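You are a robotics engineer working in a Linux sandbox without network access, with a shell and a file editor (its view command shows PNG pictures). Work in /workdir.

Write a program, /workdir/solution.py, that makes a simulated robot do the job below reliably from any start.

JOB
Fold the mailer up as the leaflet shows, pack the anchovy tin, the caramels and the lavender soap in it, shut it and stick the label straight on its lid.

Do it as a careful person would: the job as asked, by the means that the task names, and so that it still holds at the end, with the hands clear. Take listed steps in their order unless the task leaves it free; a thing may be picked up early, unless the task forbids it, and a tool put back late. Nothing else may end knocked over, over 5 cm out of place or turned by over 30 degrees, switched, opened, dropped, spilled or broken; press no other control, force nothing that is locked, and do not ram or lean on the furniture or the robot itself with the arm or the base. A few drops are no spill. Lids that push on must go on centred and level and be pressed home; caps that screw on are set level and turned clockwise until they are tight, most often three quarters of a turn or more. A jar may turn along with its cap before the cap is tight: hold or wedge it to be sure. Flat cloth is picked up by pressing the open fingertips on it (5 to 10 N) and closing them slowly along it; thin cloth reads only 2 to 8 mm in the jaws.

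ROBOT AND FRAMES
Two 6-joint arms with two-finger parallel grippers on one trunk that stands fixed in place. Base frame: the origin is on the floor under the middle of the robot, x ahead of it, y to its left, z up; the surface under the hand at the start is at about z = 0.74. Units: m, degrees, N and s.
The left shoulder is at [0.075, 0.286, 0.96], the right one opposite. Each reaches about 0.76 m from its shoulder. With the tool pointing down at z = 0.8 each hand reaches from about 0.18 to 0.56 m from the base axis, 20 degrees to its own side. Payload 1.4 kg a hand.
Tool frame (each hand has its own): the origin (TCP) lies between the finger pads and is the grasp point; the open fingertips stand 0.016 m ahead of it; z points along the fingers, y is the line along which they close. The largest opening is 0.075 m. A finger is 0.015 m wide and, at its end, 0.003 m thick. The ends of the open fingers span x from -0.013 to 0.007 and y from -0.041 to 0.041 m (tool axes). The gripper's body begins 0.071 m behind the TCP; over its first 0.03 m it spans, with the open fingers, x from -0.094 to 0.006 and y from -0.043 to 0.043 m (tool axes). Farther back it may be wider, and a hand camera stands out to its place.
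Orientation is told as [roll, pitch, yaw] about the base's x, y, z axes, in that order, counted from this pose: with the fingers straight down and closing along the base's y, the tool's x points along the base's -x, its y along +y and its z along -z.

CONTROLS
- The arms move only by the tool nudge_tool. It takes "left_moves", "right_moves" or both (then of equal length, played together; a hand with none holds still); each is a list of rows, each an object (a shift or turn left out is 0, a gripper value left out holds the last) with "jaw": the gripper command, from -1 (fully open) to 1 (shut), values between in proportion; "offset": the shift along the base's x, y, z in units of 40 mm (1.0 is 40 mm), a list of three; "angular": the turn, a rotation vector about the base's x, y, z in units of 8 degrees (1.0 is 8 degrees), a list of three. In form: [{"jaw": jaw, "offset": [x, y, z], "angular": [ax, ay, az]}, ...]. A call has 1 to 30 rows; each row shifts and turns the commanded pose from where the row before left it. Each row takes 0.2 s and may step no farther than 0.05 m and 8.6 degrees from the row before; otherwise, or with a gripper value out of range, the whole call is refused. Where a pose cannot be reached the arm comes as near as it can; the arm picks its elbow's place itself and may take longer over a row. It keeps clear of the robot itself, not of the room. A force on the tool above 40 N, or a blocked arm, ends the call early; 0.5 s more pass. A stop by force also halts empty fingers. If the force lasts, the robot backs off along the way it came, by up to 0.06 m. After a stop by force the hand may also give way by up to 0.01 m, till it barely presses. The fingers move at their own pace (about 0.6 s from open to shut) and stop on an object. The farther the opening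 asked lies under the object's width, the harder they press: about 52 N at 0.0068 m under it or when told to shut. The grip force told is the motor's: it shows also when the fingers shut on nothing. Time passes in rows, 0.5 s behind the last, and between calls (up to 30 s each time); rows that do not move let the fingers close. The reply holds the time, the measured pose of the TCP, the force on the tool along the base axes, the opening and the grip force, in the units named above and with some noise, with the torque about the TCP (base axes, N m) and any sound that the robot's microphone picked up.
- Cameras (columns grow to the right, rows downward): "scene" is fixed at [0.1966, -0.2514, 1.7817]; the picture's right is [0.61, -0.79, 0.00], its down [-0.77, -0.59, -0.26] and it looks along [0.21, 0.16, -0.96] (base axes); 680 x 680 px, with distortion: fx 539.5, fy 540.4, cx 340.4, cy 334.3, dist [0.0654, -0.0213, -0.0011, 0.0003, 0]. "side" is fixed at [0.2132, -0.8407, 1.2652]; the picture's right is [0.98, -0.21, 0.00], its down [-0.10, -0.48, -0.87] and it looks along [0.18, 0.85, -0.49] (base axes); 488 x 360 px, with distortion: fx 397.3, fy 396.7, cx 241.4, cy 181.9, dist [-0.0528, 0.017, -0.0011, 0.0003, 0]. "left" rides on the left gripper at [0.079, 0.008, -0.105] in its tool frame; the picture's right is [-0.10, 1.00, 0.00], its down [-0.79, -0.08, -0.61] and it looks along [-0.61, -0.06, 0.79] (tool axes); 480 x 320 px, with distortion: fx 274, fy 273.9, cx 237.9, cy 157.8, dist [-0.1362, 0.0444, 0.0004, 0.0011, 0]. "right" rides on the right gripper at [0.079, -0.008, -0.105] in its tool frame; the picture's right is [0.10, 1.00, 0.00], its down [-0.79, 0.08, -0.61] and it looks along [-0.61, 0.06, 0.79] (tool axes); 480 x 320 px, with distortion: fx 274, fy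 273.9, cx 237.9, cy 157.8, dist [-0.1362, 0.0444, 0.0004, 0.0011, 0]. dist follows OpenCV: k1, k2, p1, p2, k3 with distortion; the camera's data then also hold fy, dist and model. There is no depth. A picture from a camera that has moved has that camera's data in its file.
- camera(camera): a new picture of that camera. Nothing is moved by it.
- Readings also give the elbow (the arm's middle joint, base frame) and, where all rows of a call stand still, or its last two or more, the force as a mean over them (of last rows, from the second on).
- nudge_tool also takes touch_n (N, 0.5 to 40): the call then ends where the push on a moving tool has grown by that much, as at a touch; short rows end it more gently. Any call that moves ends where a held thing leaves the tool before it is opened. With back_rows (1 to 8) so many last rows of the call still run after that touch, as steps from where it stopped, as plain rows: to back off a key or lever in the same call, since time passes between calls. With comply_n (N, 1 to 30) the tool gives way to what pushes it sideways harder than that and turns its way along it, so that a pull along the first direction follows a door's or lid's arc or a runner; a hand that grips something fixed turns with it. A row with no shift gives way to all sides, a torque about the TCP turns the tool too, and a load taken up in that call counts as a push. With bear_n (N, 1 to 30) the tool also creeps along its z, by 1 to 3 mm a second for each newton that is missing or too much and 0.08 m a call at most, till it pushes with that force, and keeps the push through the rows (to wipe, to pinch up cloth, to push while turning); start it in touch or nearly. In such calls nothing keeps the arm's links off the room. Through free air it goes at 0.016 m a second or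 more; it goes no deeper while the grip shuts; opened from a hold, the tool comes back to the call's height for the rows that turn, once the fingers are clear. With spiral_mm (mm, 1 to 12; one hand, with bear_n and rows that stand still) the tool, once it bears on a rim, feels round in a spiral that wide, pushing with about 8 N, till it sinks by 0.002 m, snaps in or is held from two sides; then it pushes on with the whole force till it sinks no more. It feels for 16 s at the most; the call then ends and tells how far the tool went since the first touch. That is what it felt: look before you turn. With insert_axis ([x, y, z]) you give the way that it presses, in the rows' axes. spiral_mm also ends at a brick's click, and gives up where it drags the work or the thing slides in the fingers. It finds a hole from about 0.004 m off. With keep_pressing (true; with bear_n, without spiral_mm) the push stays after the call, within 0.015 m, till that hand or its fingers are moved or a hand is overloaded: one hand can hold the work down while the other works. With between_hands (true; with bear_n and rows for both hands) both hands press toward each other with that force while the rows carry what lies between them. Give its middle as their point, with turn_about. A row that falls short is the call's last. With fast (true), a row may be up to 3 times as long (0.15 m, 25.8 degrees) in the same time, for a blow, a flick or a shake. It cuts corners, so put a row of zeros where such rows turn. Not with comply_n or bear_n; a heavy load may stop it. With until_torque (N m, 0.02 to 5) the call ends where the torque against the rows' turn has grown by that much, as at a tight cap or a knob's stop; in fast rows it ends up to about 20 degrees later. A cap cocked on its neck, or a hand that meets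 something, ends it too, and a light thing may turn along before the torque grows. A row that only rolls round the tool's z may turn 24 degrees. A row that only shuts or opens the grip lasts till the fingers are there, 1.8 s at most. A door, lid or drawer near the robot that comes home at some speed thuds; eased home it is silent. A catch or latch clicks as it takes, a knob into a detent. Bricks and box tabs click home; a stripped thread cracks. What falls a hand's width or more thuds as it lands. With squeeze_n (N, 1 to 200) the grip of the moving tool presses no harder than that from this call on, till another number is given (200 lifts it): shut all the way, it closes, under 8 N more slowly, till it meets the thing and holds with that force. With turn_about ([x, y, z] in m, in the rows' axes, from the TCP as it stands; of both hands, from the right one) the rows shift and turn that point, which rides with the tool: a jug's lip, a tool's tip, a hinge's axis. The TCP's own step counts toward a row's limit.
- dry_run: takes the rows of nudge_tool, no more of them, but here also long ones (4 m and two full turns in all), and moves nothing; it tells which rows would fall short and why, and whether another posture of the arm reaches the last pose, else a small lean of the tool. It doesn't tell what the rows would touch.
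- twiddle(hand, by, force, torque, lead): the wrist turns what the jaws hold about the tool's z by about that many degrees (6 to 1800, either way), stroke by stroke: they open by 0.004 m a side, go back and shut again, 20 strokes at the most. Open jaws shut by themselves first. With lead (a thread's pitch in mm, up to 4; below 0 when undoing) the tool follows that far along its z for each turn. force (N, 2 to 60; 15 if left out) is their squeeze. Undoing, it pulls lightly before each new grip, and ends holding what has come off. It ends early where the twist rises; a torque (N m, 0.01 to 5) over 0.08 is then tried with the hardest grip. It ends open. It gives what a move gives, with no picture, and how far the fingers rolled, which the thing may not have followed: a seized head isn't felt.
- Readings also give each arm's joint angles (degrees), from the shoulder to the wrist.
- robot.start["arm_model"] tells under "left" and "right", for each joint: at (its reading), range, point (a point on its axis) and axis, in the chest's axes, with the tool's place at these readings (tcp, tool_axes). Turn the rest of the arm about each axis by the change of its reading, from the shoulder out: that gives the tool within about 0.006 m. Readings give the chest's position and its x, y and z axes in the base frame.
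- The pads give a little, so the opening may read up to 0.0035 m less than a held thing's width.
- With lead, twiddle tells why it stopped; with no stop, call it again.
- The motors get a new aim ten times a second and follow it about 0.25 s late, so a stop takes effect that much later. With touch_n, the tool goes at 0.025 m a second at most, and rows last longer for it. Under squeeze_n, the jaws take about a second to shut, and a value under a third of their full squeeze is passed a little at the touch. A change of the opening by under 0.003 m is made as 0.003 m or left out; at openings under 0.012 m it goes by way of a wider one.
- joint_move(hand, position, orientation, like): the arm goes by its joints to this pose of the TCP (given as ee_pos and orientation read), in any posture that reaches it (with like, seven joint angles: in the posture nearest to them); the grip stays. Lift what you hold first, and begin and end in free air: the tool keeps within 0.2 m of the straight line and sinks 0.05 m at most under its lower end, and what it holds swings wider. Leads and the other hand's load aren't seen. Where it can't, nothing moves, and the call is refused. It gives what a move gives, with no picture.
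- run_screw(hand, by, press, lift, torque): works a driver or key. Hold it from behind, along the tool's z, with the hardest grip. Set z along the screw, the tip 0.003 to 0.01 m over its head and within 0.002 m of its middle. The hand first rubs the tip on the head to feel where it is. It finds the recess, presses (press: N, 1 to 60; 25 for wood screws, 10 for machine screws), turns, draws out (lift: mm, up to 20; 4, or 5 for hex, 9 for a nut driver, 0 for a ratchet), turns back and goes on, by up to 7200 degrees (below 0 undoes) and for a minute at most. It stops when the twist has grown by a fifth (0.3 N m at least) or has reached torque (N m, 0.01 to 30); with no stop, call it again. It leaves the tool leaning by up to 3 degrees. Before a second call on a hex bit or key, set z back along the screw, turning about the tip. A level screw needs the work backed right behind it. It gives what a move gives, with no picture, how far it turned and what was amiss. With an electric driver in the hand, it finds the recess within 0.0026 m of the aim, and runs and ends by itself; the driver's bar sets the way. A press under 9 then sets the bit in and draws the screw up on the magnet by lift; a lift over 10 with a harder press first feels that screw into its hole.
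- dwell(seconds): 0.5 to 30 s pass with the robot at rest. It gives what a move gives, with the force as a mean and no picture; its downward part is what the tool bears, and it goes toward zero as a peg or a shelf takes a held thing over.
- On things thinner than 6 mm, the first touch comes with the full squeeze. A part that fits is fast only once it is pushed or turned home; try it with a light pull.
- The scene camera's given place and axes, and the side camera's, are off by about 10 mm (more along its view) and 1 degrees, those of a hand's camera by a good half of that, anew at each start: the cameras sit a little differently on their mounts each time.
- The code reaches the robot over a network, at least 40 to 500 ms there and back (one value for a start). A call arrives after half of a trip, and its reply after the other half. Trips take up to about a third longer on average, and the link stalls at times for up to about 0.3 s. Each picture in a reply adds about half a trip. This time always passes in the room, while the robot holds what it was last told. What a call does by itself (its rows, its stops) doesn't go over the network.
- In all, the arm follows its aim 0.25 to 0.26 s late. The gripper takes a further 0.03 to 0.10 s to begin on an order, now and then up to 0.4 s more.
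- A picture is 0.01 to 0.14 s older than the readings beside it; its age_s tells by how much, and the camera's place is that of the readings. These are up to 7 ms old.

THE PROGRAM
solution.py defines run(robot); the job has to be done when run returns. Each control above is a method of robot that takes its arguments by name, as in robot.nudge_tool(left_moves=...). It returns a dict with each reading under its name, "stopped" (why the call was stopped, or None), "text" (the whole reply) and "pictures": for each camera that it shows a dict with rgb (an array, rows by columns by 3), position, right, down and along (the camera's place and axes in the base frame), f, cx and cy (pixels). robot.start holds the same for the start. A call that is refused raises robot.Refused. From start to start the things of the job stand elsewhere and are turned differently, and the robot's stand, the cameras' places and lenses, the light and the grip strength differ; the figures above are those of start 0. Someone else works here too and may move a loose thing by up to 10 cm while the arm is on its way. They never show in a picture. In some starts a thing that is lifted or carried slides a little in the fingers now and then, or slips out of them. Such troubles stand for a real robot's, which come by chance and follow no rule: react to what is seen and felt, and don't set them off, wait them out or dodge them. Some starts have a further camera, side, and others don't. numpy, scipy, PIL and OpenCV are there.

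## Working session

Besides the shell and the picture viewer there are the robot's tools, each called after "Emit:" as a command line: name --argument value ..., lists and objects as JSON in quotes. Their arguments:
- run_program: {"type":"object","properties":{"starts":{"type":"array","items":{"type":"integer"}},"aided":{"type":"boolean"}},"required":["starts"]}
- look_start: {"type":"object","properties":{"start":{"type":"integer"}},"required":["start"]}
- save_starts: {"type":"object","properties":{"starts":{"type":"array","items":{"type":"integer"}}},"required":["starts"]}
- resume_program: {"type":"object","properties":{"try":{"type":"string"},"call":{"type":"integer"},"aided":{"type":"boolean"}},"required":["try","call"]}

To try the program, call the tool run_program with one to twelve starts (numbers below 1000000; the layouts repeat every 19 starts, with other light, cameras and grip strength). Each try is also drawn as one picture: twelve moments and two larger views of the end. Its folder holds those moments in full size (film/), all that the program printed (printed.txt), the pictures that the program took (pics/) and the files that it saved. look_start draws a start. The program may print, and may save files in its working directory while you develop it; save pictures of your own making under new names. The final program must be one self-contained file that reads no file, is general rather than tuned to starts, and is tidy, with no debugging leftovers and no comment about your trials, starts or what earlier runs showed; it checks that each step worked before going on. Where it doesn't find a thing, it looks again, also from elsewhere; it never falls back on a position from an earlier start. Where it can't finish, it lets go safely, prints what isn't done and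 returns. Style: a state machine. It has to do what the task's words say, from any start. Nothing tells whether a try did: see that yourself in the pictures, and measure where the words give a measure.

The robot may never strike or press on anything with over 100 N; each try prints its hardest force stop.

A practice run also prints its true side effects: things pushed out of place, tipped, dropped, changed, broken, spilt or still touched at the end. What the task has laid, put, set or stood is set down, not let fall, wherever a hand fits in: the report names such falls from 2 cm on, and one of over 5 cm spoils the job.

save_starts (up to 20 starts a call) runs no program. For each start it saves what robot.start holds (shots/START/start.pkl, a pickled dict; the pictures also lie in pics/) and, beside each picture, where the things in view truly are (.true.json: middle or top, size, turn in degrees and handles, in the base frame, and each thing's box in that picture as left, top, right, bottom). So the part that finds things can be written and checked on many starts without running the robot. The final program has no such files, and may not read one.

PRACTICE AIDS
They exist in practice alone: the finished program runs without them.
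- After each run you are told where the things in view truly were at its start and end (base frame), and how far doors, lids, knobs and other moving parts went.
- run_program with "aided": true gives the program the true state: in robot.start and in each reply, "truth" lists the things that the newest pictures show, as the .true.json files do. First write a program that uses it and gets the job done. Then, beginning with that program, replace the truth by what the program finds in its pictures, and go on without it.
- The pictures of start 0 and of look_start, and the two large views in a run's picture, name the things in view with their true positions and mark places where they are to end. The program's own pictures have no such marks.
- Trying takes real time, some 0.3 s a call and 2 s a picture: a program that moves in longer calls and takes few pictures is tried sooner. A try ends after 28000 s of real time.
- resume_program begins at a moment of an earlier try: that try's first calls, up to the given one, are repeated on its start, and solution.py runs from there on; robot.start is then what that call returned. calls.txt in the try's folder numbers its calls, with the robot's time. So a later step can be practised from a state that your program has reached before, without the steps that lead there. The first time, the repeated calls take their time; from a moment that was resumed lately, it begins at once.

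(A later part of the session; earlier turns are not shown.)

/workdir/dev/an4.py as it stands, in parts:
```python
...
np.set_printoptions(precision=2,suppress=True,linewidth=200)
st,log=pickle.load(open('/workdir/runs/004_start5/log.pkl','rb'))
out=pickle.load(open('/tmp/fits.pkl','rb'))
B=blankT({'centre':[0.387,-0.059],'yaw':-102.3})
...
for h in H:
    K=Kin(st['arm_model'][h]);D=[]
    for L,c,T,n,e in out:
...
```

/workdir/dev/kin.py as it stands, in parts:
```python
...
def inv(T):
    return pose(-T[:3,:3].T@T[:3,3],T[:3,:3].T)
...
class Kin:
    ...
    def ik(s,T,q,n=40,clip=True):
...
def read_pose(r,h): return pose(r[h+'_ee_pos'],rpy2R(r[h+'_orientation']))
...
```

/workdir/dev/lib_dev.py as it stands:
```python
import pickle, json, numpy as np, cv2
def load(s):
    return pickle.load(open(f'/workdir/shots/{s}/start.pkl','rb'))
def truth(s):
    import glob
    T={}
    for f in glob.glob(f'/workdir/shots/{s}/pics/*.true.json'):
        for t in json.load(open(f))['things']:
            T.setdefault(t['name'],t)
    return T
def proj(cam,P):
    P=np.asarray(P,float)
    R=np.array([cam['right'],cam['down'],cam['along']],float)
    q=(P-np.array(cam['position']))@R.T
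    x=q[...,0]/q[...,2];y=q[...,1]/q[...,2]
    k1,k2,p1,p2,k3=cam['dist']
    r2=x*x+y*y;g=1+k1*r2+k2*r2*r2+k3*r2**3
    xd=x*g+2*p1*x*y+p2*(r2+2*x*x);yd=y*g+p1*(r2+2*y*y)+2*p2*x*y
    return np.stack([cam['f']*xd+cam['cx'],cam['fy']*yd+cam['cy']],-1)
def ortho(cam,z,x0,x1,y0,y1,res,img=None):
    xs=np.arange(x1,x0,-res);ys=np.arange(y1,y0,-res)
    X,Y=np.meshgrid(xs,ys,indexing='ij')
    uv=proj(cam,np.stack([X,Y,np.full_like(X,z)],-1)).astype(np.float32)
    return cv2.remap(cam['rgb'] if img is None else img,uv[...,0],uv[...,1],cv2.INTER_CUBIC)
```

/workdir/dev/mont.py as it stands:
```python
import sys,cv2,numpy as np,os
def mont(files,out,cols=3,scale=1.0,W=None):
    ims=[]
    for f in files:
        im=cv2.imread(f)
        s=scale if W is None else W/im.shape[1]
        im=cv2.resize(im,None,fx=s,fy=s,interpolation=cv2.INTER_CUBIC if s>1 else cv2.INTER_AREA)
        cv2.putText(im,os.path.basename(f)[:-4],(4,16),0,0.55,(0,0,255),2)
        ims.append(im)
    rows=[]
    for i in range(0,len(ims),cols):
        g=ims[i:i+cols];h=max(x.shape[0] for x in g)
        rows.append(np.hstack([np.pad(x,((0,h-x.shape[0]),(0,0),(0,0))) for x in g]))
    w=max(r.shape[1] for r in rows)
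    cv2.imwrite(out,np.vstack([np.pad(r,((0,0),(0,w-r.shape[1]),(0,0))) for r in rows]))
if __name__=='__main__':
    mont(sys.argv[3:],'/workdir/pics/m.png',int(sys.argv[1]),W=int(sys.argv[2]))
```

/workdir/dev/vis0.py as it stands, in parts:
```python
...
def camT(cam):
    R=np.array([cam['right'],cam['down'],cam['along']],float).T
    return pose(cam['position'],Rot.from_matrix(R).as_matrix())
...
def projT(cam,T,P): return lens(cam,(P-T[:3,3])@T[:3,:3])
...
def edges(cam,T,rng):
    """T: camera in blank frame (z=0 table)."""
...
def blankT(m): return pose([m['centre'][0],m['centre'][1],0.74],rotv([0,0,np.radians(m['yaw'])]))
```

View /workdir/pics/m.png

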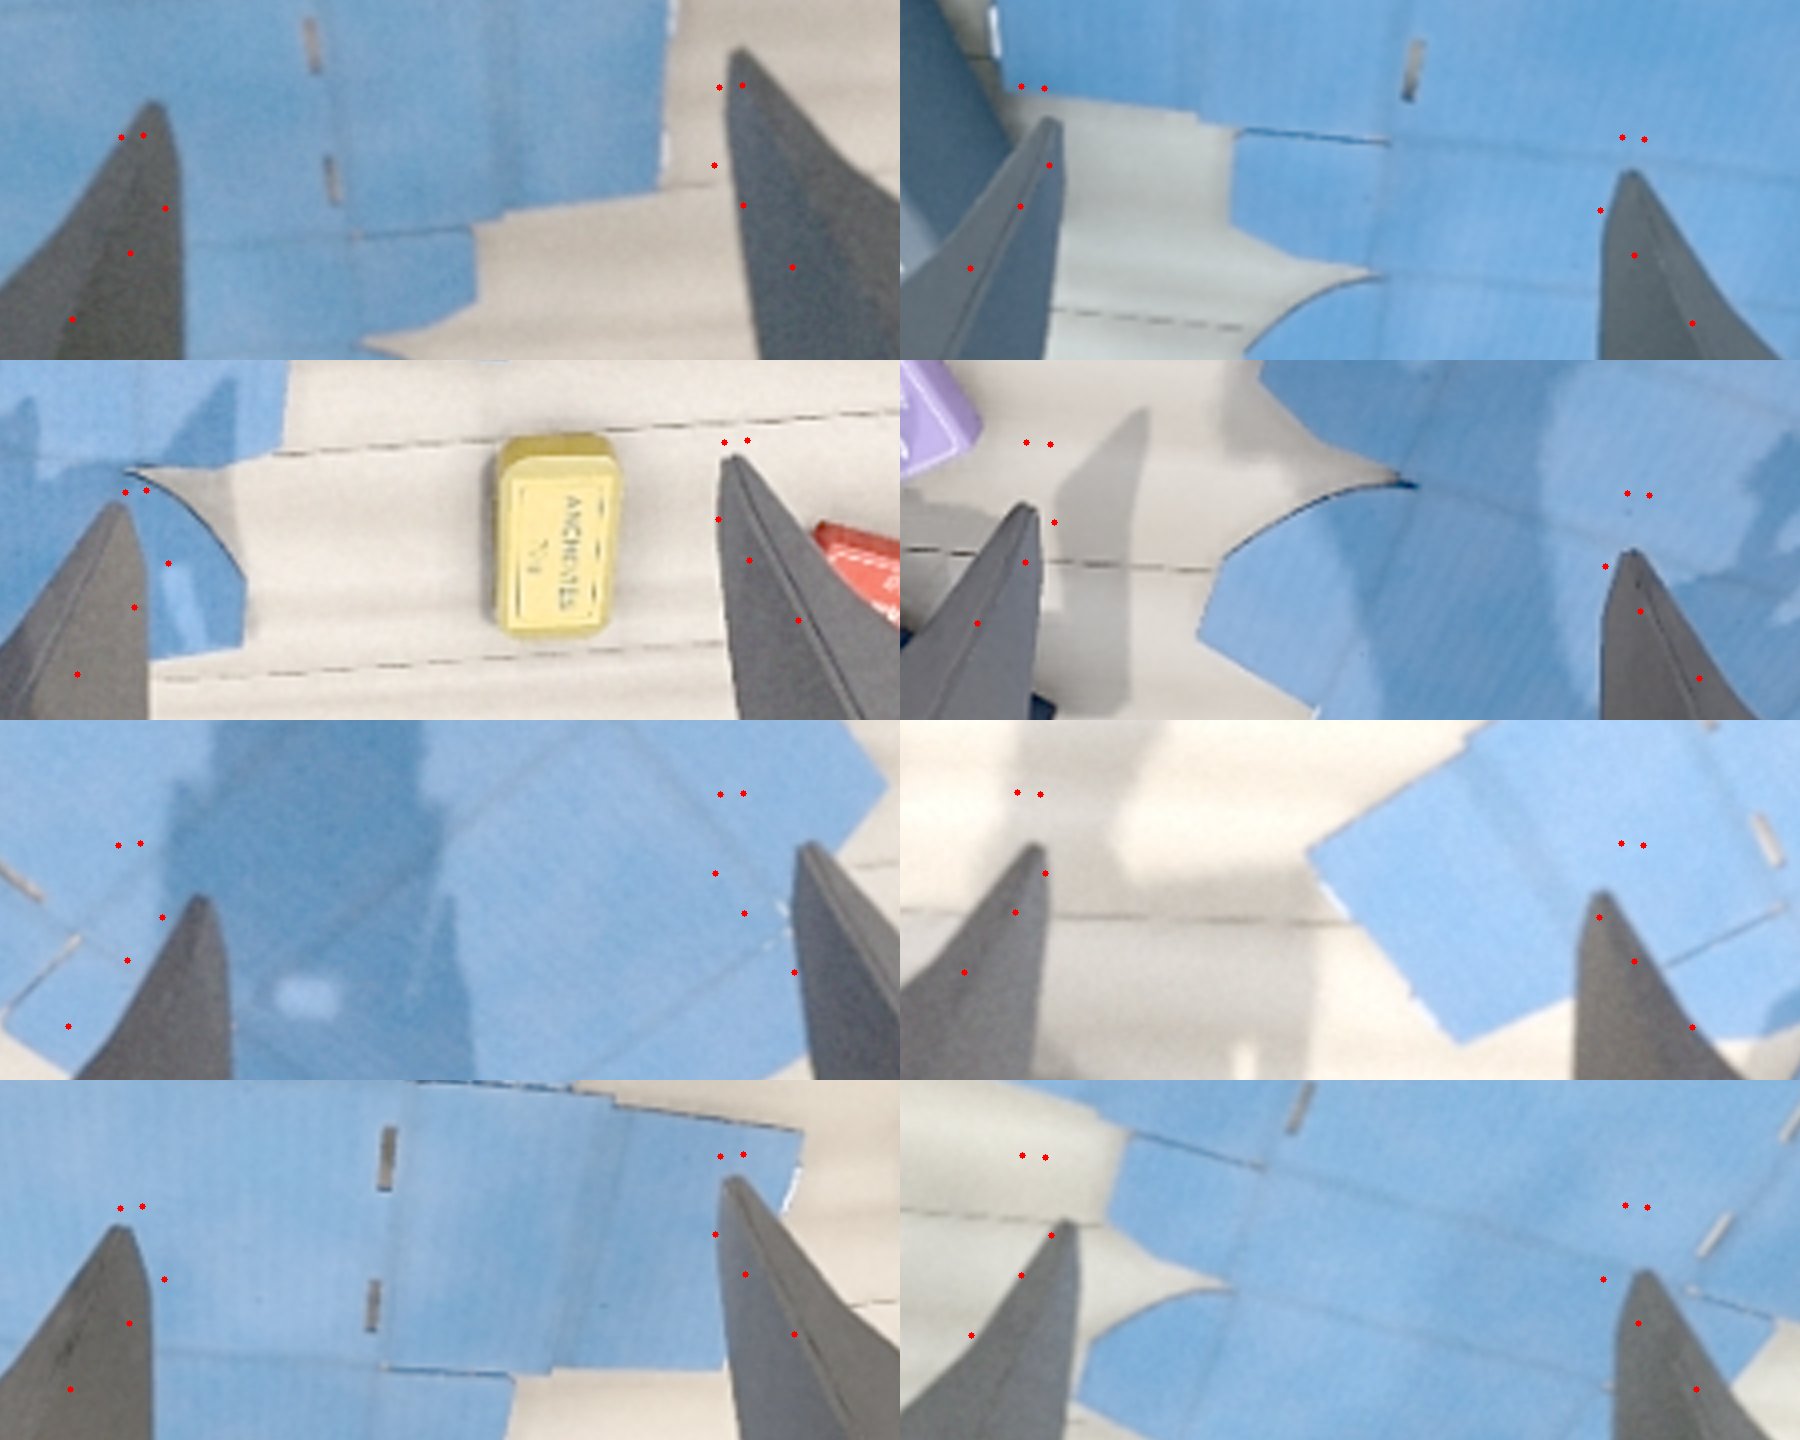

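```bash
cd /workdir/dev; cat >> vis0.py <<'EOF'
def find_tip(cam,uv0,rad=38):
    rgb=cv2.GaussianBlur(cam['rgb'].astype(np.float32),(0,0),0.7)
    k=4;x0,y0=int(uv0[0])-rad,int(uv0[1])-rad
    win=rgb[y0:y0+2*rad+30,x0:x0+2*rad].max(-1)
    win=cv2.resize(win,None,fx=k,fy=k,interpolation=cv2.INTER_LINEAR)
    dark=np.percentile(win[-20*k:],15);light=np.percentile(win[:rad*k],50)
    m=(win<(dark+light)/2).astype(np.uint8)
    m=cv2.morphologyEx(m,cv2.MORPH_OPEN,cv2.getStructuringElement(cv2.MORPH_ELLIPSE,(13,13)))
    n,lab,st,_=cv2.connectedComponentsWithStats(m)
    if n<2: return None
    i=1+st[1:,4].argmax();ys,xs=np.nonzero(lab==i);top=ys.min()
    if top<4: return None
    band=ys<top+3*k
    return np.array([x0+(xs[band].mean()+.5)/k-.5,y0+top/k-.5])
EOF
python3 - <<'EOF'
from rig import *
from vis0 import *
from lib_dev import load
np.set_printoptions(precision=1,suppress=True,linewidth=200)
A=[]
for s in range(19):
  d=load(s)
  for h in H:
    cam=d['pictures'][h];T=inv(read_pose(d,h))@camT(cam);rays=[]
    for y in (-1,1):
        uv=find_tip(cam,projT(cam,T,np.array([0.005,y*0.039,0.013])))
        if uv is None: break
        K=np.array([[cam['f'],0,cam['cx']],[0,cam['fy'],cam['cy']],[0,0,1]])
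        xy=cv2.undistortPoints(uv[None,None],K,np.array(cam['dist']))[0,0];rays.append(T[:3,:3]@np.r_[xy,1])
    if len(rays)<2: continue
    x=np.linalg.lstsq(np.c_[-rays[0],rays[1]],[0,0.078,0],rcond=None)[0]
    p=T[:3,3]+(x[0]*rays[0]+x[1]*rays[1])/2;A.append(p*1e3);print(s,h,p*1e3,end=' | ')
A=np.array(A);print();print(np.median(A,0),A.mean(0),A.std(0),len(A))
EOF
```

```text
0 left [ 9.4  2.3 20.9] | 0 right [26.4 -8.5 -8.1] | 1 left [ 8.5 -1.2 11.1] | 1 right [15.5 -8.7 -9.2] | 2 left [ 2.2  9.3 10.8] | 2 right [-2.6 -0.8 19.4] | 3 left [ 6.2  2.2 18.9] | 3 right [ 2.  -2.5 11.5] | 4 left [ 4.   1.5 16.1] | 4 right [17.  -9.6 -1.9] | 5 left [ 7.  -0.5 11.6] | 5 right [-2.1  3.7 15.4] | 6 left [ 3.   7.6 16.8] | 6 right [ 3.6 -1.7 18.1] | 7 left [ 9.1  2.6 16.4] | 7 right [-6.6 -0.3 21.6] | 8 left [-2.  -3.6 10.6] | 8 right [11.7  1.9 13.9] | 9 left [ 1.4 -0.8 21.7] | 9 right [ 8.9 -2.7 20.2] | 10 left [10.9  4.1  9.4] | 10 right [11.8  0.7  2.5] | 11 left [5.6 2.6 7. ] | 11 right [11.3 -5.5  3.4] | 12 left [ 3.3  1.2 24.9] | 12 right [ 6.4 -2.3 18.7] | 13 left [ 5.7 -0.7 21.7] | 13 right [ 8.5 -1.9 24.2] | 14 left [8.3 3.8 8.7] | 14 right [ 4.7  4.  20.5] | 15 left [-3.9  1.  21.7] | 15 right [ 8.8 -2.4 15.1] | 16 left [-0.1  1.1 20.1] | 16 right [ 5.   3.1 16.6] | 17 left [13.6  4.5 14. ] | 17 right [13.9  0.2  6.8] | 18 left [ 3.  -5.5 14. ] | 18 right [24.8 -9.5 -5.2] | 
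[ 6.3 -0.  15.3] [ 6.9 -0.3 13.2] [6.9 4.3 8.6] 38
```

```bash
mkdir -p /workdir/src; cd /workdir/src; cat > a_motion.py <<'EOF'
import numpy as np
import cv2
from scipy.optimize import least_squares
from scipy.spatial.transform import Rotation

HANDS = ("left", "right")
SIDE = {"left": 1.0, "right": -1.0}
TABLE = 0.74
OPEN, SHUT = -1.0, 1.0


class Trouble(Exception):
    """A step that could not be done."""


# ---------------------------------------------------------------- geometry

def unit(v):
    v = np.asarray(v, float)
    return v / np.linalg.norm(v)


def turn(v):
    """Rotation matrix of a rotation vector."""
    return cv2.Rodrigues(np.asarray(v, float))[0]


def rx(degrees):
    return turn([np.radians(degrees), 0, 0])


def ry(degrees):
    return turn([0, np.radians(degrees), 0])


def rz(degrees):
    return turn([0, 0, np.radians(degrees)])


def frame(p=(0, 0, 0), R=np.eye(3)):
    T = np.eye(4)
    T[:3, :3] = R
    T[:3, 3] = p
    return T


def inverse(T):
    return frame(-T[:3, :3].T @ T[:3, 3], T[:3, :3].T)


def place(T, points):
    return np.asarray(points, float) @ T[:3, :3].T + T[:3, 3]


def gap(A, B):
    """Shift and rotation vector that lead from pose B to pose A."""
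    R = A[:3, :3] @ B[:3, :3].T
    axis = np.array([R[2, 1] - R[1, 2], R[0, 2] - R[2, 0], R[1, 0] - R[0, 1]]) / 2
    sine = np.sqrt(axis @ axis)
    angle = np.arctan2(sine, (np.trace(R) - 1) / 2)
    if angle > 3.0:
        return np.r_[A[:3, 3] - B[:3, 3], Rotation.from_matrix(R).as_rotvec()]
    return np.r_[A[:3, 3] - B[:3, 3], axis * (angle / sine if sine > 1e-9 else 1.0)]


def moved(T, step):
    return frame(T[:3, 3] + step[:3], turn(step[3:]) @ T[:3, :3])


def shifted(T, shift):
    return frame(T[:3, 3] + shift, T[:3, :3])


def wrap(degrees, period=360.0):
    return (degrees + period / 2) % period - period / 2


def heading(T):
    return np.degrees(np.arctan2(T[1, 0], T[0, 0]))


def on_table(x, y, yaw):
    return frame([x, y, TABLE], rz(yaw))


DOWN = np.diag([-1.0, 1.0, -1.0])
TIP = np.array([0.001, 0.0, 0.016])


def aim(yaw=0.0, ahead=0.0, leftward=0.0):
    """Tool axes: fingers down, turned by yaw, then swung so that they point ahead and to the left."""
    return turn(np.radians([leftward, -ahead, 0])) @ rz(yaw) @ DOWN


def tip_at(point, R, tip=TIP):
    """The tool pose that puts a point of the tool, by default its tip, on a point."""
    return frame(np.asarray(point, float) - R @ tip, R)


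def line(A, B, step=0.03, swing=5.0):
    d = gap(B, A)
    n = int(max(1, np.ceil(np.linalg.norm(d[:3]) / step), np.ceil(np.degrees(np.linalg.norm(d[3:])) / swing)))
    a, b = place(A, TIP), place(B, TIP)
    return [tip_at(a + (b - a) * k / n, turn(d[3:] * k / n) @ A[:3, :3]) for k in range(1, n + 1)]


# ---------------------------------------------------------------- arms

JOINTS = [0, 1, 3, 4, 5, 6]
FRICTION = np.radians([0.2, 1.3, 1.1, 0.75, 0.78, 0.86])
SAG = np.radians([0.0, -0.2, 0.45, -0.1, 0.0, 0.0])
WRIST_SAG = np.radians([0, 0, 0, 1.0, 1.5, 0])
# Errors of an arm: joint zeros, gear ratios, give under weight, backlash, foot, camera mount.
ERROR_SIZES = np.r_[[0.03] * 6, [0.012] * 6, [0, 0.002, 0.003, 0.01, 0.01, 0], [0.002] * 6,
                    [0.003] * 3, [0.006] * 3, [0.005] * 3, [0.01] * 3] + 1e-9


class Arm:
    """Kinematics of one arm, its calibration, and the state of its command."""

    def __init__(self, name, start):
        model, chest = start["arm_model"][name], np.array(start["chest position"])
        self.name = name
        self.zero = np.radians(model["at"])[JOINTS]
        self.limits = np.radians(model["range"])[JOINTS]
        self.points = np.array(model["point"])[JOINTS] + chest
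        self.axes = np.array([unit(model["axis"][j]) for j in JOINTS])
        self.tool = frame(model["tcp"] + chest, Rotation.from_matrix(np.transpose(model["tool_axes"])).as_matrix())
        self.middle = np.radians([30, 35, 85, 55, 90, 0])
        self.errors = np.zeros(len(ERROR_SIZES))
        self.friction = FRICTION.copy()
        self.bias = np.zeros(6)
        self.play = np.zeros(6)
        self.read(start)
        self.restart()

    def chain(self, q):
        R, t = np.eye(3), np.zeros(3)
        points, axes = np.empty((6, 3)), np.empty((6, 3))
        for j in range(6):
            points[j], axes[j] = R @ self.points[j] + t, R @ self.axes[j]
            R = R @ turn(self.axes[j] * (q[j] - self.zero[j]))
            t = points[j] - R @ self.points[j]
        return frame(t, R) @ self.tool, points, axes

    def jacobian(self, q):
        T, points, axes = self.chain(q)
        r = T[:3, 3] - points
        return T, np.vstack([(axes[:, [1, 2, 0]] * r[:, [2, 0, 1]] - axes[:, [2, 0, 1]] * r[:, [1, 2, 0]]).T, axes.T])

    def weight(self, q):
        """Rough torque of the arm's weight about each joint."""
        T, points, axes = self.chain(q)
        centres = np.vstack([points[0], (points[1:5] + points[2:6]) / 2, place(T, [-0.035, 0, -0.11])])
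        masses = 9.81 * np.array([0, 1.4, 1.0, 0.45, 0.4, 0.7])
        moments = np.cumsum((centres * masses[:, None])[::-1], 0)[::-1] - points * np.cumsum(masses[::-1])[::-1, None]
        return axes[:, 1] * moments[:, 0] - axes[:, 0] * moments[:, 1]

    def joint_errors(self, errors, q, weight, play):
        return errors[:6] + errors[6:12] * (q - self.middle) + errors[12:18] * weight + errors[18:24] * play

    def true_pose(self, errors, q, weight, play):
        foot = frame(errors[24:27], turn(errors[27:30]))
        return foot @ self.chain(q + self.joint_errors(errors, q, weight, play))[0]

    def solve(self, T, q):
        """Joint readings, near q, at which the tool truly has the pose T; None if there are none."""
        e = self.errors
        T = inverse(frame(e[24:27], turn(e[27:30]))) @ T
        scale = np.array([1, 1, 1, 0.2, 0.2, 0.2])
        q = q + self.joint_errors(e, q, self.weight(q), 0)
        for _ in range(30):
            now, J = self.jacobian(q)
            miss, J = gap(T, now) * scale, J * scale[:, None]
            if miss @ miss < 1e-9:
                return q - self.joint_errors(e, q - e[:6], self.weight(q), 0)
            dq = np.linalg.solve(J.T @ J + 1e-6 * np.eye(6), J.T @ miss)
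            q = q + dq * min(1.0, 0.4 / np.abs(dq).max())
        return None

    def room(self, q):
        """Degrees left to the nearest joint limit, or to the stretched elbow."""
        if q is None:
            return -90.0
        return np.degrees(min((q - self.limits[:, 0]).min(), (self.limits[:, 1] - q).min(), q[2] - np.radians(28)))

    def read(self, reply):
        R = Rotation.from_euler("xyz", reply[self.name + "_orientation"], degrees=True).as_matrix() @ DOWN
        self.read_pose = frame(reply[self.name + "_ee_pos"], R)
        q = np.radians(reply[self.name + "_joint angles"])[JOINTS]
        T, J = self.jacobian(q)
        trust = np.array([10, 10, 10, 1, 1, 1.0])
        J = J * trust[:, None]
        self.q = q + np.linalg.solve(J.T @ J + np.eye(6), J.T @ (gap(self.read_pose, T) * trust))
        self.opening = reply[self.name + "_opening"]
        self.force = np.array(reply[self.name + "_ft_force"])

    @property
    def pose(self):
        return self.true_pose(self.errors, self.q, self.weight(self.q), self.play)

    @property
    def tip(self):
        return place(self.pose, TIP)

    def restart(self):
        """Take the command to stand where the arm is."""
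        self.command, self.goal_q = self.read_pose.copy(), self.q.copy()
        self.play, self.bias = np.zeros(6), np.zeros(6)
        self.goal = self.pose

    def wanted(self):
        return self.goal_q - self.errors[18:24] * self.play

    def order(self):
        """The command that leads the joints by their friction and sag."""
        q = self.wanted()
        return self.chain(q + self.play * self.friction - SAG - WRIST_SAG * self.weight(q) + self.bias)[0]

    def plan(self, path):
        """The commands for a path of true poses."""
        joints, q = [], self.goal_q
        for T in path:
            q = self.solve(T, q)
            if self.room(q) < 1.5:
                raise Trouble(f"the {self.name} hand can't reach {np.round(T[:3, 3], 3)}")
            joints.append(q)
        commands = []
        for T, q in zip(path, joints):
            self.play = np.clip(self.play + (q - self.goal_q) / np.radians(0.15), -1, 1)
            self.goal, self.goal_q = T, q
            commands.append(self.order())
        return commands

    def correct(self):
        """The command that takes up what the joints still lack."""
        miss = self.wanted() - self.q
        off = np.abs(miss) > np.radians(0.06)
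        onward = off & (miss * self.play > 0)
        full = np.abs(self.play) > 0.95
        self.bias = self.bias + np.where(off & full, miss * np.where(onward, 1.0, 0.5), 0)
        self.play = np.where(off, np.sign(miss), self.play)
        return self.order()

    def miss(self):
        return gap(self.goal, self.pose)


class Hands:
    """Moves both arms along paths of true tool poses."""

    def __init__(self, robot):
        self.robot = robot
        self.arms = {h: Arm(h, robot.start) for h in HANDS}
        self.reply = robot.start
        self.heard = ""

    def __getitem__(self, hand):
        return self.arms[hand]

    def call(self, tool, **arguments):
        reply = getattr(self.robot, tool)(**arguments)
        if "left_ee_pos" in reply:
            self.reply = reply
            self.heard += str(reply.get("sound", ""))
            for arm in self.arms.values():
                arm.read(reply)
        return reply

    def send(self, commands, jaws=None, **options):
        """Play lists of commands, one for each hand that moves."""
        count = max(len(c) for c in commands.values())
        rows = {h: [] for h in commands}
        for k in range(count):
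            steps = {h: gap(c[min(k, len(c) - 1)], self[h].command) for h, c in commands.items()}
            parts = int(max(max(np.linalg.norm(s[:3]) / 0.048, np.linalg.norm(s[3:]) / 0.145) for s in steps.values())) + 1
            for h, s in steps.items():
                row = {"offset": (s[:3] / parts / 0.04).tolist(), "angular": (np.degrees(s[3:]) / parts / 8).tolist()}
                if jaws and jaws.get(h) is not None:
                    row["jaw"] = float(jaws[h])
                rows[h] += [row] * parts
                self[h].command = moved(self[h].command, s)
        for k in range(0, len(next(iter(rows.values()))), 30):
            reply = self.call("nudge_tool", **{h + "_moves": r[k:k + 30] for h, r in rows.items()}, **options)
            if reply["stopped"]:
                for h in rows:
                    self[h].restart()
                return reply["stopped"]
        return None

    def follow(self, paths, jaws=None, rest=0, **options):
        commands = {h: self[h].plan(path) for h, path in paths.items()}
        return self.send({h: c + c[-1:] * rest for h, c in commands.items()}, jaws, **options)

    def go(self, hand, *poses, step=0.03, jaw=None, rest=0, **options):
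        """Straight lines through the poses."""
        path = [self[hand].goal]
        for T in poses:
            path += line(path[-1], T, step)
        return self.follow({hand: path[1:]}, {hand: jaw}, rest, **options)

    def settle(self, hand, within=0.0008, tries=3):
        """In free air: correct the command till the tip is where it should be."""
        arm = self[hand]
        for _ in range(tries):
            miss = arm.miss()
            if np.linalg.norm(miss[:3]) < within and np.linalg.norm(miss[3:]) < 0.015:
                break
            self.send({hand: [arm.correct()] * 2})

    def grip(self, hand, jaw, **options):
        return self.send({hand: [self[hand].command] * 2}, {hand: jaw}, **options)

    def picture(self, camera):
        return self.call("camera", camera=camera)["pictures"][camera]
EOF
cd ../dev; cat > devrun.py <<'EOF'
"""Development harness: loads src/*.py into one namespace, logs calls, snapshots for resuming."""
import glob, pickle, sys, types, os, numpy as np
def load_src():
    if 'sol' in sys.modules: return sys.modules['sol']
    m=types.ModuleType('sol');sys.modules['sol']=m
    for f in sorted(glob.glob('/workdir/src/*.py')):
        exec(compile(open(f).read(),f,'exec'),m.__dict__)
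    return m
S=load_src()
np.set_printoptions(precision=1,suppress=True,linewidth=200)
class Spy:
    """Wraps the robot: counts calls, keeps truth, logs."""
    def __init__(s,robot,n=0):
        s._r=robot;s.start=robot.start;s.Refused=robot.Refused;s.n=n;s.log=[];s.truth={t['name']:t for t in robot.start.get('truth',[])};s.fresh=set(s.truth);s.hook=None
    def __getattr__(s,name):
        def f(**kw):
            r=getattr(s._r,name)(**kw);s.n+=1
            for t in r.get('truth',[]): s.truth[t['name']]=t
            s.fresh={t['name'] for t in r.get('truth',[])}
            s.log.append(dict(n=s.n,name=name,kw=kw,r=r,extra=s.hook() if s.hook else None))
            if r.get('stopped'): print(f'   [{s.n}] STOPPED',r['stopped'])
            for l in r['text'].split('\n'):
                if l.split(':')[0] in ('sound','heard','sounds','note') or 'short' in l: print(f'   [{s.n}] >>',l[:200])
            return r
        return f
    def angles(s):
        ab=lambda n:''.join(w[0] for w in n.split()[1:]).upper()
        return ' '.join(f"{ab(n)}={t['now']:.0f}{'' if n in s.fresh else '?'}" for n,t in sorted(s.truth.items()) if 'now' in t and abs(t['now'])>0.5)
    def box(s):
        m=s.truth.get('mailer');return m and (m['centre'],m['yaw']+90,m['tilt'])
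    def save(s): pickle.dump(s.log,open('log.pkl','wb'))
def snap(obj,hands):
    spy=hands.robot;hands.robot=None
    pickle.dump(obj,open(f'ctx_{spy.n}.pkl','wb'));hands.robot=spy
    print(f'--- snapshot at call {spy.n}')
def restore(run,n):
    return pickle.load(open(glob.glob(f'/workdir/runs/{run:03d}_*')[0]+f'/ctx_{n}.pkl','rb'))
def show(hs,h,msg='',B=None):
    a=hs[h];B=np.eye(4) if B is None else B
    tip=S.place(S.inverse(B),a.tip)*1e3;m=a.miss()
    print(f"[{hs.robot.n}] {msg} {h[0]} tip {tip} miss {m[:3]*1e3} F {a.force} | {hs.robot.angles()} | {hs.robot.box()}")
EOF
cat > cal5.py <<'EOF'
from devrun import *
import vis0, rig
from sol import *
st,log=pickle.load(open('/workdir/runs/004_start5/log.pkl','rb'))
out=pickle.load(open('/tmp/fits.pkl','rb'))
B=vis0.blankT({'centre':[0.387,-0.059],'yaw':-102.3})
res={}
for h in HANDS:
    arm=Arm(h,st);D=[];K=rig.Kin(st['arm_model'][h])
    for L,c,T,n,e in out:
        if c!=h or L['n']==47: continue
        cam=L['r']['pictures'][c];P_,uv,n_=vis0.edges(cam,T,3)
        r=((vis0.projT(cam,T,P_)-uv)*n_).sum(1);ok=abs(r)<1.2
        arm.read(L['last']);q=arm.q;qc,_=K.ik(L['cmd'][h],q)
        D.append(dict(cam=cam,P=P_[ok],uv=uv[ok],n=n_[ok],q=q,X=inverse(arm.read_pose)@vis0.camT(cam),g=arm.weight(q),play=np.tanh((qc-q)/0.005)))
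    cam=st['pictures'][h];X=D[0]['X'];tips=np.array([[0.0065,-0.039,0.016],[0.0065,0.039,0.016]])
    tuv=np.array([vis0.find_tip(cam,vis0.projT(cam,X,t)) for t in tips])
    def f(y):
        x=y*ERROR_SIZES;M=frame(x[30:33],turn(x[33:36]))
        return np.concatenate([((vis0.projT(d['cam'],inverse(B)@arm.true_pose(x,d['q'],d['g'],d['play'])@d['X']@M,d['P'])-d['uv'])*d['n']).sum(1)/5 for d in D]+[y,(vis0.projT(cam,X@M,tips)-tuv).ravel()/0.7])
    r=least_squares(f,np.zeros(36));res[h]=r.x*ERROR_SIZES
    print(h,'rms',5*r.fun[:-40].std(),'tips',r.fun[-4:]*.7);print(r.x.reshape(6,6))
pickle.dump(res,open('cal5.pkl','wb'))
EOF
python3 cal5.py
cat > ../solution.py <<'EOF'
import sys; sys.path.insert(0,'/workdir/dev')
from devrun import *
from sol import *
def run(robot):
    spy=Spy(robot);hs=Hands(spy);cal=pickle.load(open('/workdir/dev/cal5.pkl','rb'))
    for h in HANDS: hs[h].errors=cal[h];hs[h].restart()
    B=on_table(0.387,-0.059,-12.3)
    at=lambda p,R:B@tip_at(p,R)
    try:
        RL=aim(-20,-10,-25);RR=aim(90,0,15)
        hs.go('right',tip_at([0.27,-0.2,0.9],aim(40)),jaw=SHUT)
        hs.go('left',at([0.02,0.06,0.02],RL),jaw=SHUT,rest=2);show(hs,'left','',B)
        hs.settle('left');show(hs,'left','settled',B)
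        for z in (0.010,0.006,0.003,0.0,-0.003,-0.006,-0.009):
            hs.go('left',at([0.02,0.06,z],RL),rest=1);show(hs,'left',f'z {z}',B)
        RR=aim(90,15,15)
        hs.go('right',at([-0.135,-0.05,0.08],RR),at([-0.135,-0.05,0.015],RR),rest=2);show(hs,'right','',B)
        hs.settle('right');show(hs,'right','settled',B)
        for z in (0.008,0.004,0.0,-0.002,-0.004):
            hs.go('right',at([-0.135,-0.05,z],RR),rest=1);show(hs,'right',f'z {z}',B)
        hs.picture('side');hs.picture('right');hs.picture('scene')
        snap(hs,hs)
        for x in (-0.128,-0.124,-0.121,-0.118):
            hs.go('right',at([x,-0.05,-0.002],RR),rest=1);show(hs,'right',f'x {x}',B)
        for a in (3,6,10,15,20,30,40,50):
            r=0.059
            hs.go('right',at([-0.059-r*np.cos(np.radians(a)),-0.05,r*np.sin(np.radians(a))],RR),rest=1);show(hs,'right',f'a {a}',B)
        hs.picture('side')
    finally: spy.save()
EOF
```

```text
left rms 0.7101323371114803 tips [ 0.   0.   0.1 -0.3]
[[-0.1 -0.3  0.5  0.1  0.8  0.2]
 [-1.1 -1.  -0.9 -0.  -0.9  0.2]
 [-0.   0.3  0.1  1.6  0.3 -0. ]
 [-1.6 -0.7 -0.2 -0.7 -0.5 -0.8]
 [ 2.7  0.5 -0.8  0.7 -0.9 -1.5]
 [ 0.  -0.4  0.8 -0.5  0.2 -0.3]]
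right rms 0.5047796854655691 tips [-0.7 -0.4  0.6 -0.2]
[[-0.2  0.2  0.1 -1.2 -0.6 -1.2]
 [-0.7  0.1 -1.  -1.1 -0.7  0.1]
 [-0.  -0.3 -0.4  1.2  0.7 -0. ]
 [-1.8 -0.1 -0.1 -0.3 -0.9 -0.4]
 [-0.3  0.  -0.9 -0.4 -1.6 -0.2]
 [-0.5 -2.  -0.8 -1.7  0.  -0.9]]
```

Emit:
run_program --starts '[5]' --aided true

```text
start 5: the program ran to its end; ended at 45 s after 37 calls; force stops 0; side effects: gp box is still touched; picture: runs/006_start5/film.png
truly, at the start (base frame, m): mailer middle [0.387, -0.059, 0.741], turned -102.0 degrees; anchovy tin middle [0.393, 0.273, 0.749], turned -74.0 degrees; mailer inside top [0.391, -0.06, 0.743], turned -102.0 degrees; caramels middle [0.613, 0.199, 0.749], turned 107.0 degrees; lavender soap middle [0.326, -0.37, 0.749], turned 77.0 degrees; label middle [0.448, -0.416, 0.815], turned -95.0 degrees; mailer left front ear middle [0.326, 0.078, 0.741], turned to -0.0 degrees (shut 90.0, open 0.0); mailer front wall middle [0.299, -0.04, 0.741], turned to 0.0 degrees (shut 90.0, open 0.0); mailer left outer wall middle [0.415, 0.068, 0.741], turned to -0.0 degrees (shut 90.0, open 0.0); mailer right front ear middle [0.274, -0.159, 0.741], turned to -0.0 degrees (shut 90.0, open 0.0); mailer left wall top middle [0.422, 0.102, 0.741], turned to 0.0 degrees (shut 90.0, open 0.0); mailer right outer wall middle [0.359, -0.186, 0.741], turned to -0.0 degrees (shut 90.0, open 0.0); mailer right wall top middle [0.352, -0.22, 0.741], turned to 0.0 degrees (shut 90.0, open 0.0); mailer left inner wall middle [0.429, 0.135, 0.741], turned to 0.0 degrees (shut 90.0, open 0.0); mailer right inner wall middle [0.345, -0.254, 0.741], turned to 0.0 degrees (shut 90.0, open 0.0); mailer right back ear middle [0.448, -0.197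, 0.741], turned to 0.0 degrees (shut 90.0, open 0.0)
truly, at the end (base frame, m): mailer middle [0.387, -0.059, 0.741], turned -102.0 degrees; anchovy tin middle [0.393, 0.273, 0.749], turned -74.0 degrees; mailer inside top [0.391, -0.06, 0.743], turned -102.0 degrees; caramels middle [0.613, 0.199, 0.749], turned 107.0 degrees; lavender soap middle [0.326, -0.37, 0.749], turned 77.0 degrees; label middle [0.448, -0.416, 0.815], turned -95.0 degrees; mailer left outer wall middle [0.415, 0.068, 0.741], turned to 0.0 degrees (shut 90.0, open 0.0); mailer front wall middle [0.299, -0.04, 0.741], turned to -0.0 degrees (shut 90.0, open 0.0); mailer left back ear middle [0.5, 0.04, 0.741], turned to 0.0 degrees (shut 90.0, open 0.0); mailer right front ear middle [0.274, -0.159, 0.742], turned to -0.0 degrees (shut 90.0, open 0.0); mailer back wall middle [0.476, -0.079, 0.741], turned to 0.0 degrees (shut 90.0, open 0.0); mailer left wall top middle [0.422, 0.102, 0.741], turned to -0.0 degrees (shut 90.0, open 0.0); mailer left front ear middle [0.326, 0.078, 0.741], turned to 0.0 degrees (shut 90.0, open 0.0); mailer left inner wall middle [0.429, 0.135, 0.741], turned to -0.0 degrees (shut 90.0, open 0.0); mailer right outer wall middle [0.359, -0.186, 0.741], turned to -0.0 degrees (shut 90.0, open 0.0); mailer left lid wing middle [0.587, 0.01, 0.741], turned to 0.0 degrees (shut 90.0, open 0.0)
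truly, parts that move: mailer left front ear turns from 90 (shut) to 0 (open) degrees: -0 at the start, -0 to -0 on the way, 0 at the end; mailer front wall turns from 90 (shut) to 0 (open) degrees: 0 at the start, 0 to 0 on the way, -0 at the end; mailer left outer wall turns from 90 (shut) to 0 (open) degrees: -0 at the start, -0 to -0 on the way, 0 at the end; mailer right front ear turns from 90 (shut) to 0 (open) degrees: -0 at the start, -0 to -0 on the way, -0 at the end; mailer left wall top turns from 90 (shut) to 0 (open) degrees: 0 at the start, 0 to 0 on the way, -0 at the end; mailer right outer wall turns from 90 (shut) to 0 (open) degrees: -0 at the start, -0 to -0 on the way, -0 at the end; mailer right wall top turns from 90 (shut) to 0 (open) degrees: 0 at the start, 0 to 0 on the way, 0 at the end; mailer left inner wall turns from 90 (shut) to 0 (open) degrees: 0 at the start, 0 to 0 on the way, -0 at the end
-0.8  0.6  3.8] |  | ([0.387, -0.059, 0.741], -12.0, 0)
[12] z -0.009 l tip [19.7 59.9  3. ] miss [  0.3  -0.1 -11.9] F [-1.6  1.6  5.8] |  | ([0.387, -0.059, 0.741], -12.0, 0)
[13]  r tip [-134.1  -52.7   11.6] miss [-0.3  2.7  3.3] F [0.7 0.3 2.2] |  | ([0.387, -0.059, 0.741], -12.0, 0)
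[16] settled r tip [-133.3  -43.2   19.7] miss [-3.  -6.1 -4.7] F [-1.3  0.2 -3.5] |  | ([0.387, -0.059, 0.741], -12.0, 0)
[17] z 0.008 r tip [-135.7  -51.7    7.1] miss [1.1 1.4 0.9] F [-0.7  2.   3.3] |  | ([0.387, -0.059, 0.741], -12.0, 0)
[18] z 0.004 r tip [-135.1  -50.7    3.6] miss [0.3 0.7 0.4] F [-0.5  1.5  3.1] |  | ([0.387, -0.059, 0.741], -12.0, 0)
[19] z 0.0 r tip [-135.   -50.7    1.1] miss [ 0.2  0.6 -1.1] F [-1.9  0.6  7.6] |  | ([0.387, -0.059, 0.741], -12.0, 0)
[20] z -0.002 r tip [-135.   -50.7    1.1] miss [ 0.2  0.6 -3.1] F [-2.4  0.   9.7] |  | ([0.387, -0.059, 0.741], -12.0, 0)
[21] z -0.004 r tip [-135.   -50.7    0.9] miss [ 0.1  0.6 -4.9] F [-2.6 -0.2 12.2] |  | ([0.387, -0.059, 0.741], -12.0, 0)
--- snapshot at call 24
[25] x -0.128 r tip [-134.8  -50.     1.2] miss [ 6.3 -1.5 -3.3] F [-7.1 -4.2  6.3] |  | ([0.387, -0.059, 0.741], -12.0, 0)
[26] x -0.124 r tip [-134.4  -50.     1. ] miss [ 9.6 -2.2 -3.2] F [-8.9 -4.8  9.1] |  | ([0.387, -0.059, 0.741], -12.0, 0)
[27] x -0.121 r tip [-134.2  -49.9    1.2] miss [12.1 -2.9 -3.4] F [-9.6 -3.3 11.4] |  | ([0.387, -0.059, 0.741], -12.0, 0)
[28] x -0.118 r tip [-133.9  -49.9    1.2] miss [14.6 -3.4 -3.4] F [-10.4  -3.7  13.8] |  | ([0.387, -0.059, 0.741], -12.0, 0)
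[29] a 3 r tip [-123.7  -48.2    3.6] miss [ 4.9 -2.9 -0.6] F [-1.5  0.  -4. ] |  | ([0.387, -0.059, 0.741], -12.0, 0)
[30] a 6 r tip [-121.9  -44.9    7.6] miss [ 2.7 -5.6 -1.5] F [-1.5  0.3 -3. ] |  | ([0.387, -0.059, 0.741], -12.0, 0)
[31] a 10 r tip [-118.6  -41.5   13.8] miss [-0.4 -8.2 -3.5] F [-1.1  0.6 -4.7] |  | ([0.387, -0.059, 0.741], -12.0, 0)
[32] a 15 r tip [-117.5  -41.5   18.1] miss [-0.5 -8.1 -2.8] F [-1.6  0.9 -3.8] |  | ([0.387, -0.059, 0.741], -12.0, 0)
[33] a 20 r tip [-116.4  -41.7   23.3] miss [ 0.  -8.1 -3.1] F [-0.9  1.  -4. ] |  | ([0.387, -0.059, 0.741], -12.0, 0)
[34] a 30 r tip [-110.7  -41.9   33.6] miss [-1.1 -7.6 -4. ] F [-1.  -0.2 -4.2] |  | ([0.387, -0.059, 0.741], -12.0, 0)
[35] a 40 r tip [-102.9  -42.7   41.8] miss [-2.7 -6.5 -3.8] F [-0.8  1.9 -4.1] |  | ([0.387, -0.059, 0.741], -12.0, 0)
[36] a 50 r tip [-95.  -43.7  49.5] miss [-3.1 -5.5 -4.2] F [-0.7  0.8 -3.2] |  | ([0.387, -0.059, 0.741], -12.0, 0)
```

```bash
cd /workdir; head -14 runs/006_start5/printed.txt | cut -c1-130; ls runs/006_start5/pics/*.png; cd runs/006_start5/pics; python3 /workdir/dev/mont.py 2 800 $(ls 0[1-9]*.png)
```

```text
[2]  l tip [20.9 59.1 19.2] miss [-0.6  1.   0.8] F [-9.5  4.6  0.7] |  | ([0.387, -0.059, 0.741], -12.0, 0)
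[5] settled l tip [20.8 59.3 21.3] miss [-0.6  0.9 -1.3] F [-4.   1.3 -3.5] |  | ([0.387, -0.059, 0.741], -12.0, 0)
[6] z 0.01 l tip [19.9 59.6 13.9] miss [ 0.2  0.4 -3.9] F [ 0.1 -1.   2.5] |  | ([0.387, -0.059, 0.741], -12.0, 0)
[7] z 0.006 l tip [21.1 59.3 10.3] miss [-0.8  0.8 -4.3] F [ 0.8 -1.2  3. ] |  | ([0.387, -0.059, 0.741], -12.0, 0)
[8] z 0.003 l tip [20.3 59.8  6.8] miss [-0.2  0.2 -3.8] F [-0.3 -0.8  2. ] |  | ([0.387, -0.059, 0.741], -12.0, 0)
[9] z 0.0 l tip [19.8 60.1  3.8] miss [ 0.2 -0.1 -3.8] F [-1.7  0.6  2.2] |  | ([0.387, -0.059, 0.741], -12.0, 0)
[10] z -0.003 l tip [19.8 60.   3.5] miss [ 0.2 -0.1 -6.5] F [-4.3  2.4  5.1] |  | ([0.387, -0.059, 0.741], -12.0, 0)
[11] z -0.006 l tip [19.7 60.   3.2] miss [ 0.3 -0.2 -9.1] F [-0.8  0.6  3.8] |  | ([0.387, -0.059, 0.741], -12.0, 0)
[12] z -0.009 l tip [19.7 59.9  3. ] miss [  0.3  -0.1 -11.9] F [-1.6  1.6  5.8] |  | ([0.387, -0.059, 0.741], -12.0, 0)
[13]  r tip [-134.1  -52.7   11.6] miss [-0.3  2.7  3.3] F [0.7 0.3 2.2] |  | ([0.387, -0.059, 0.741], -12.0, 0)
[16] settled r tip [-133.3  -43.2   19.7] miss [-3.  -6.1 -4.7] F [-1.3  0.2 -3.5] |  | ([0.387, -0.059, 0.741], -12.0, 0)
[17] z 0.008 r tip [-135.7  -51.7    7.1] miss [1.1 1.4 0.9] F [-0.7  2.   3.3] |  | ([0.387, -0.059, 0.741], -12.0, 0)
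[18] z 0.004 r tip [-135.1  -50.7    3.6] miss [0.3 0.7 0.4] F [-0.5  1.5  3.1] |  | ([0.387, -0.059, 0.741], -12.0, 0)
[19] z 0.0 r tip [-135.   -50.7    1.1] miss [ 0.2  0.6 -1.1] F [-1.9  0.6  7.6] |  | ([0.387, -0.059, 0.741], -12.0, 0)
runs/006_start5/pics/000_left.png
runs/006_start5/pics/000_right.png
runs/006_start5/pics/000_scene.png
runs/006_start5/pics/000_side.png
runs/006_start5/pics/027_side.png
runs/006_start5/pics/028_right.png
runs/006_start5/pics/029_scene.png
runs/006_start5/pics/044_side.png
```

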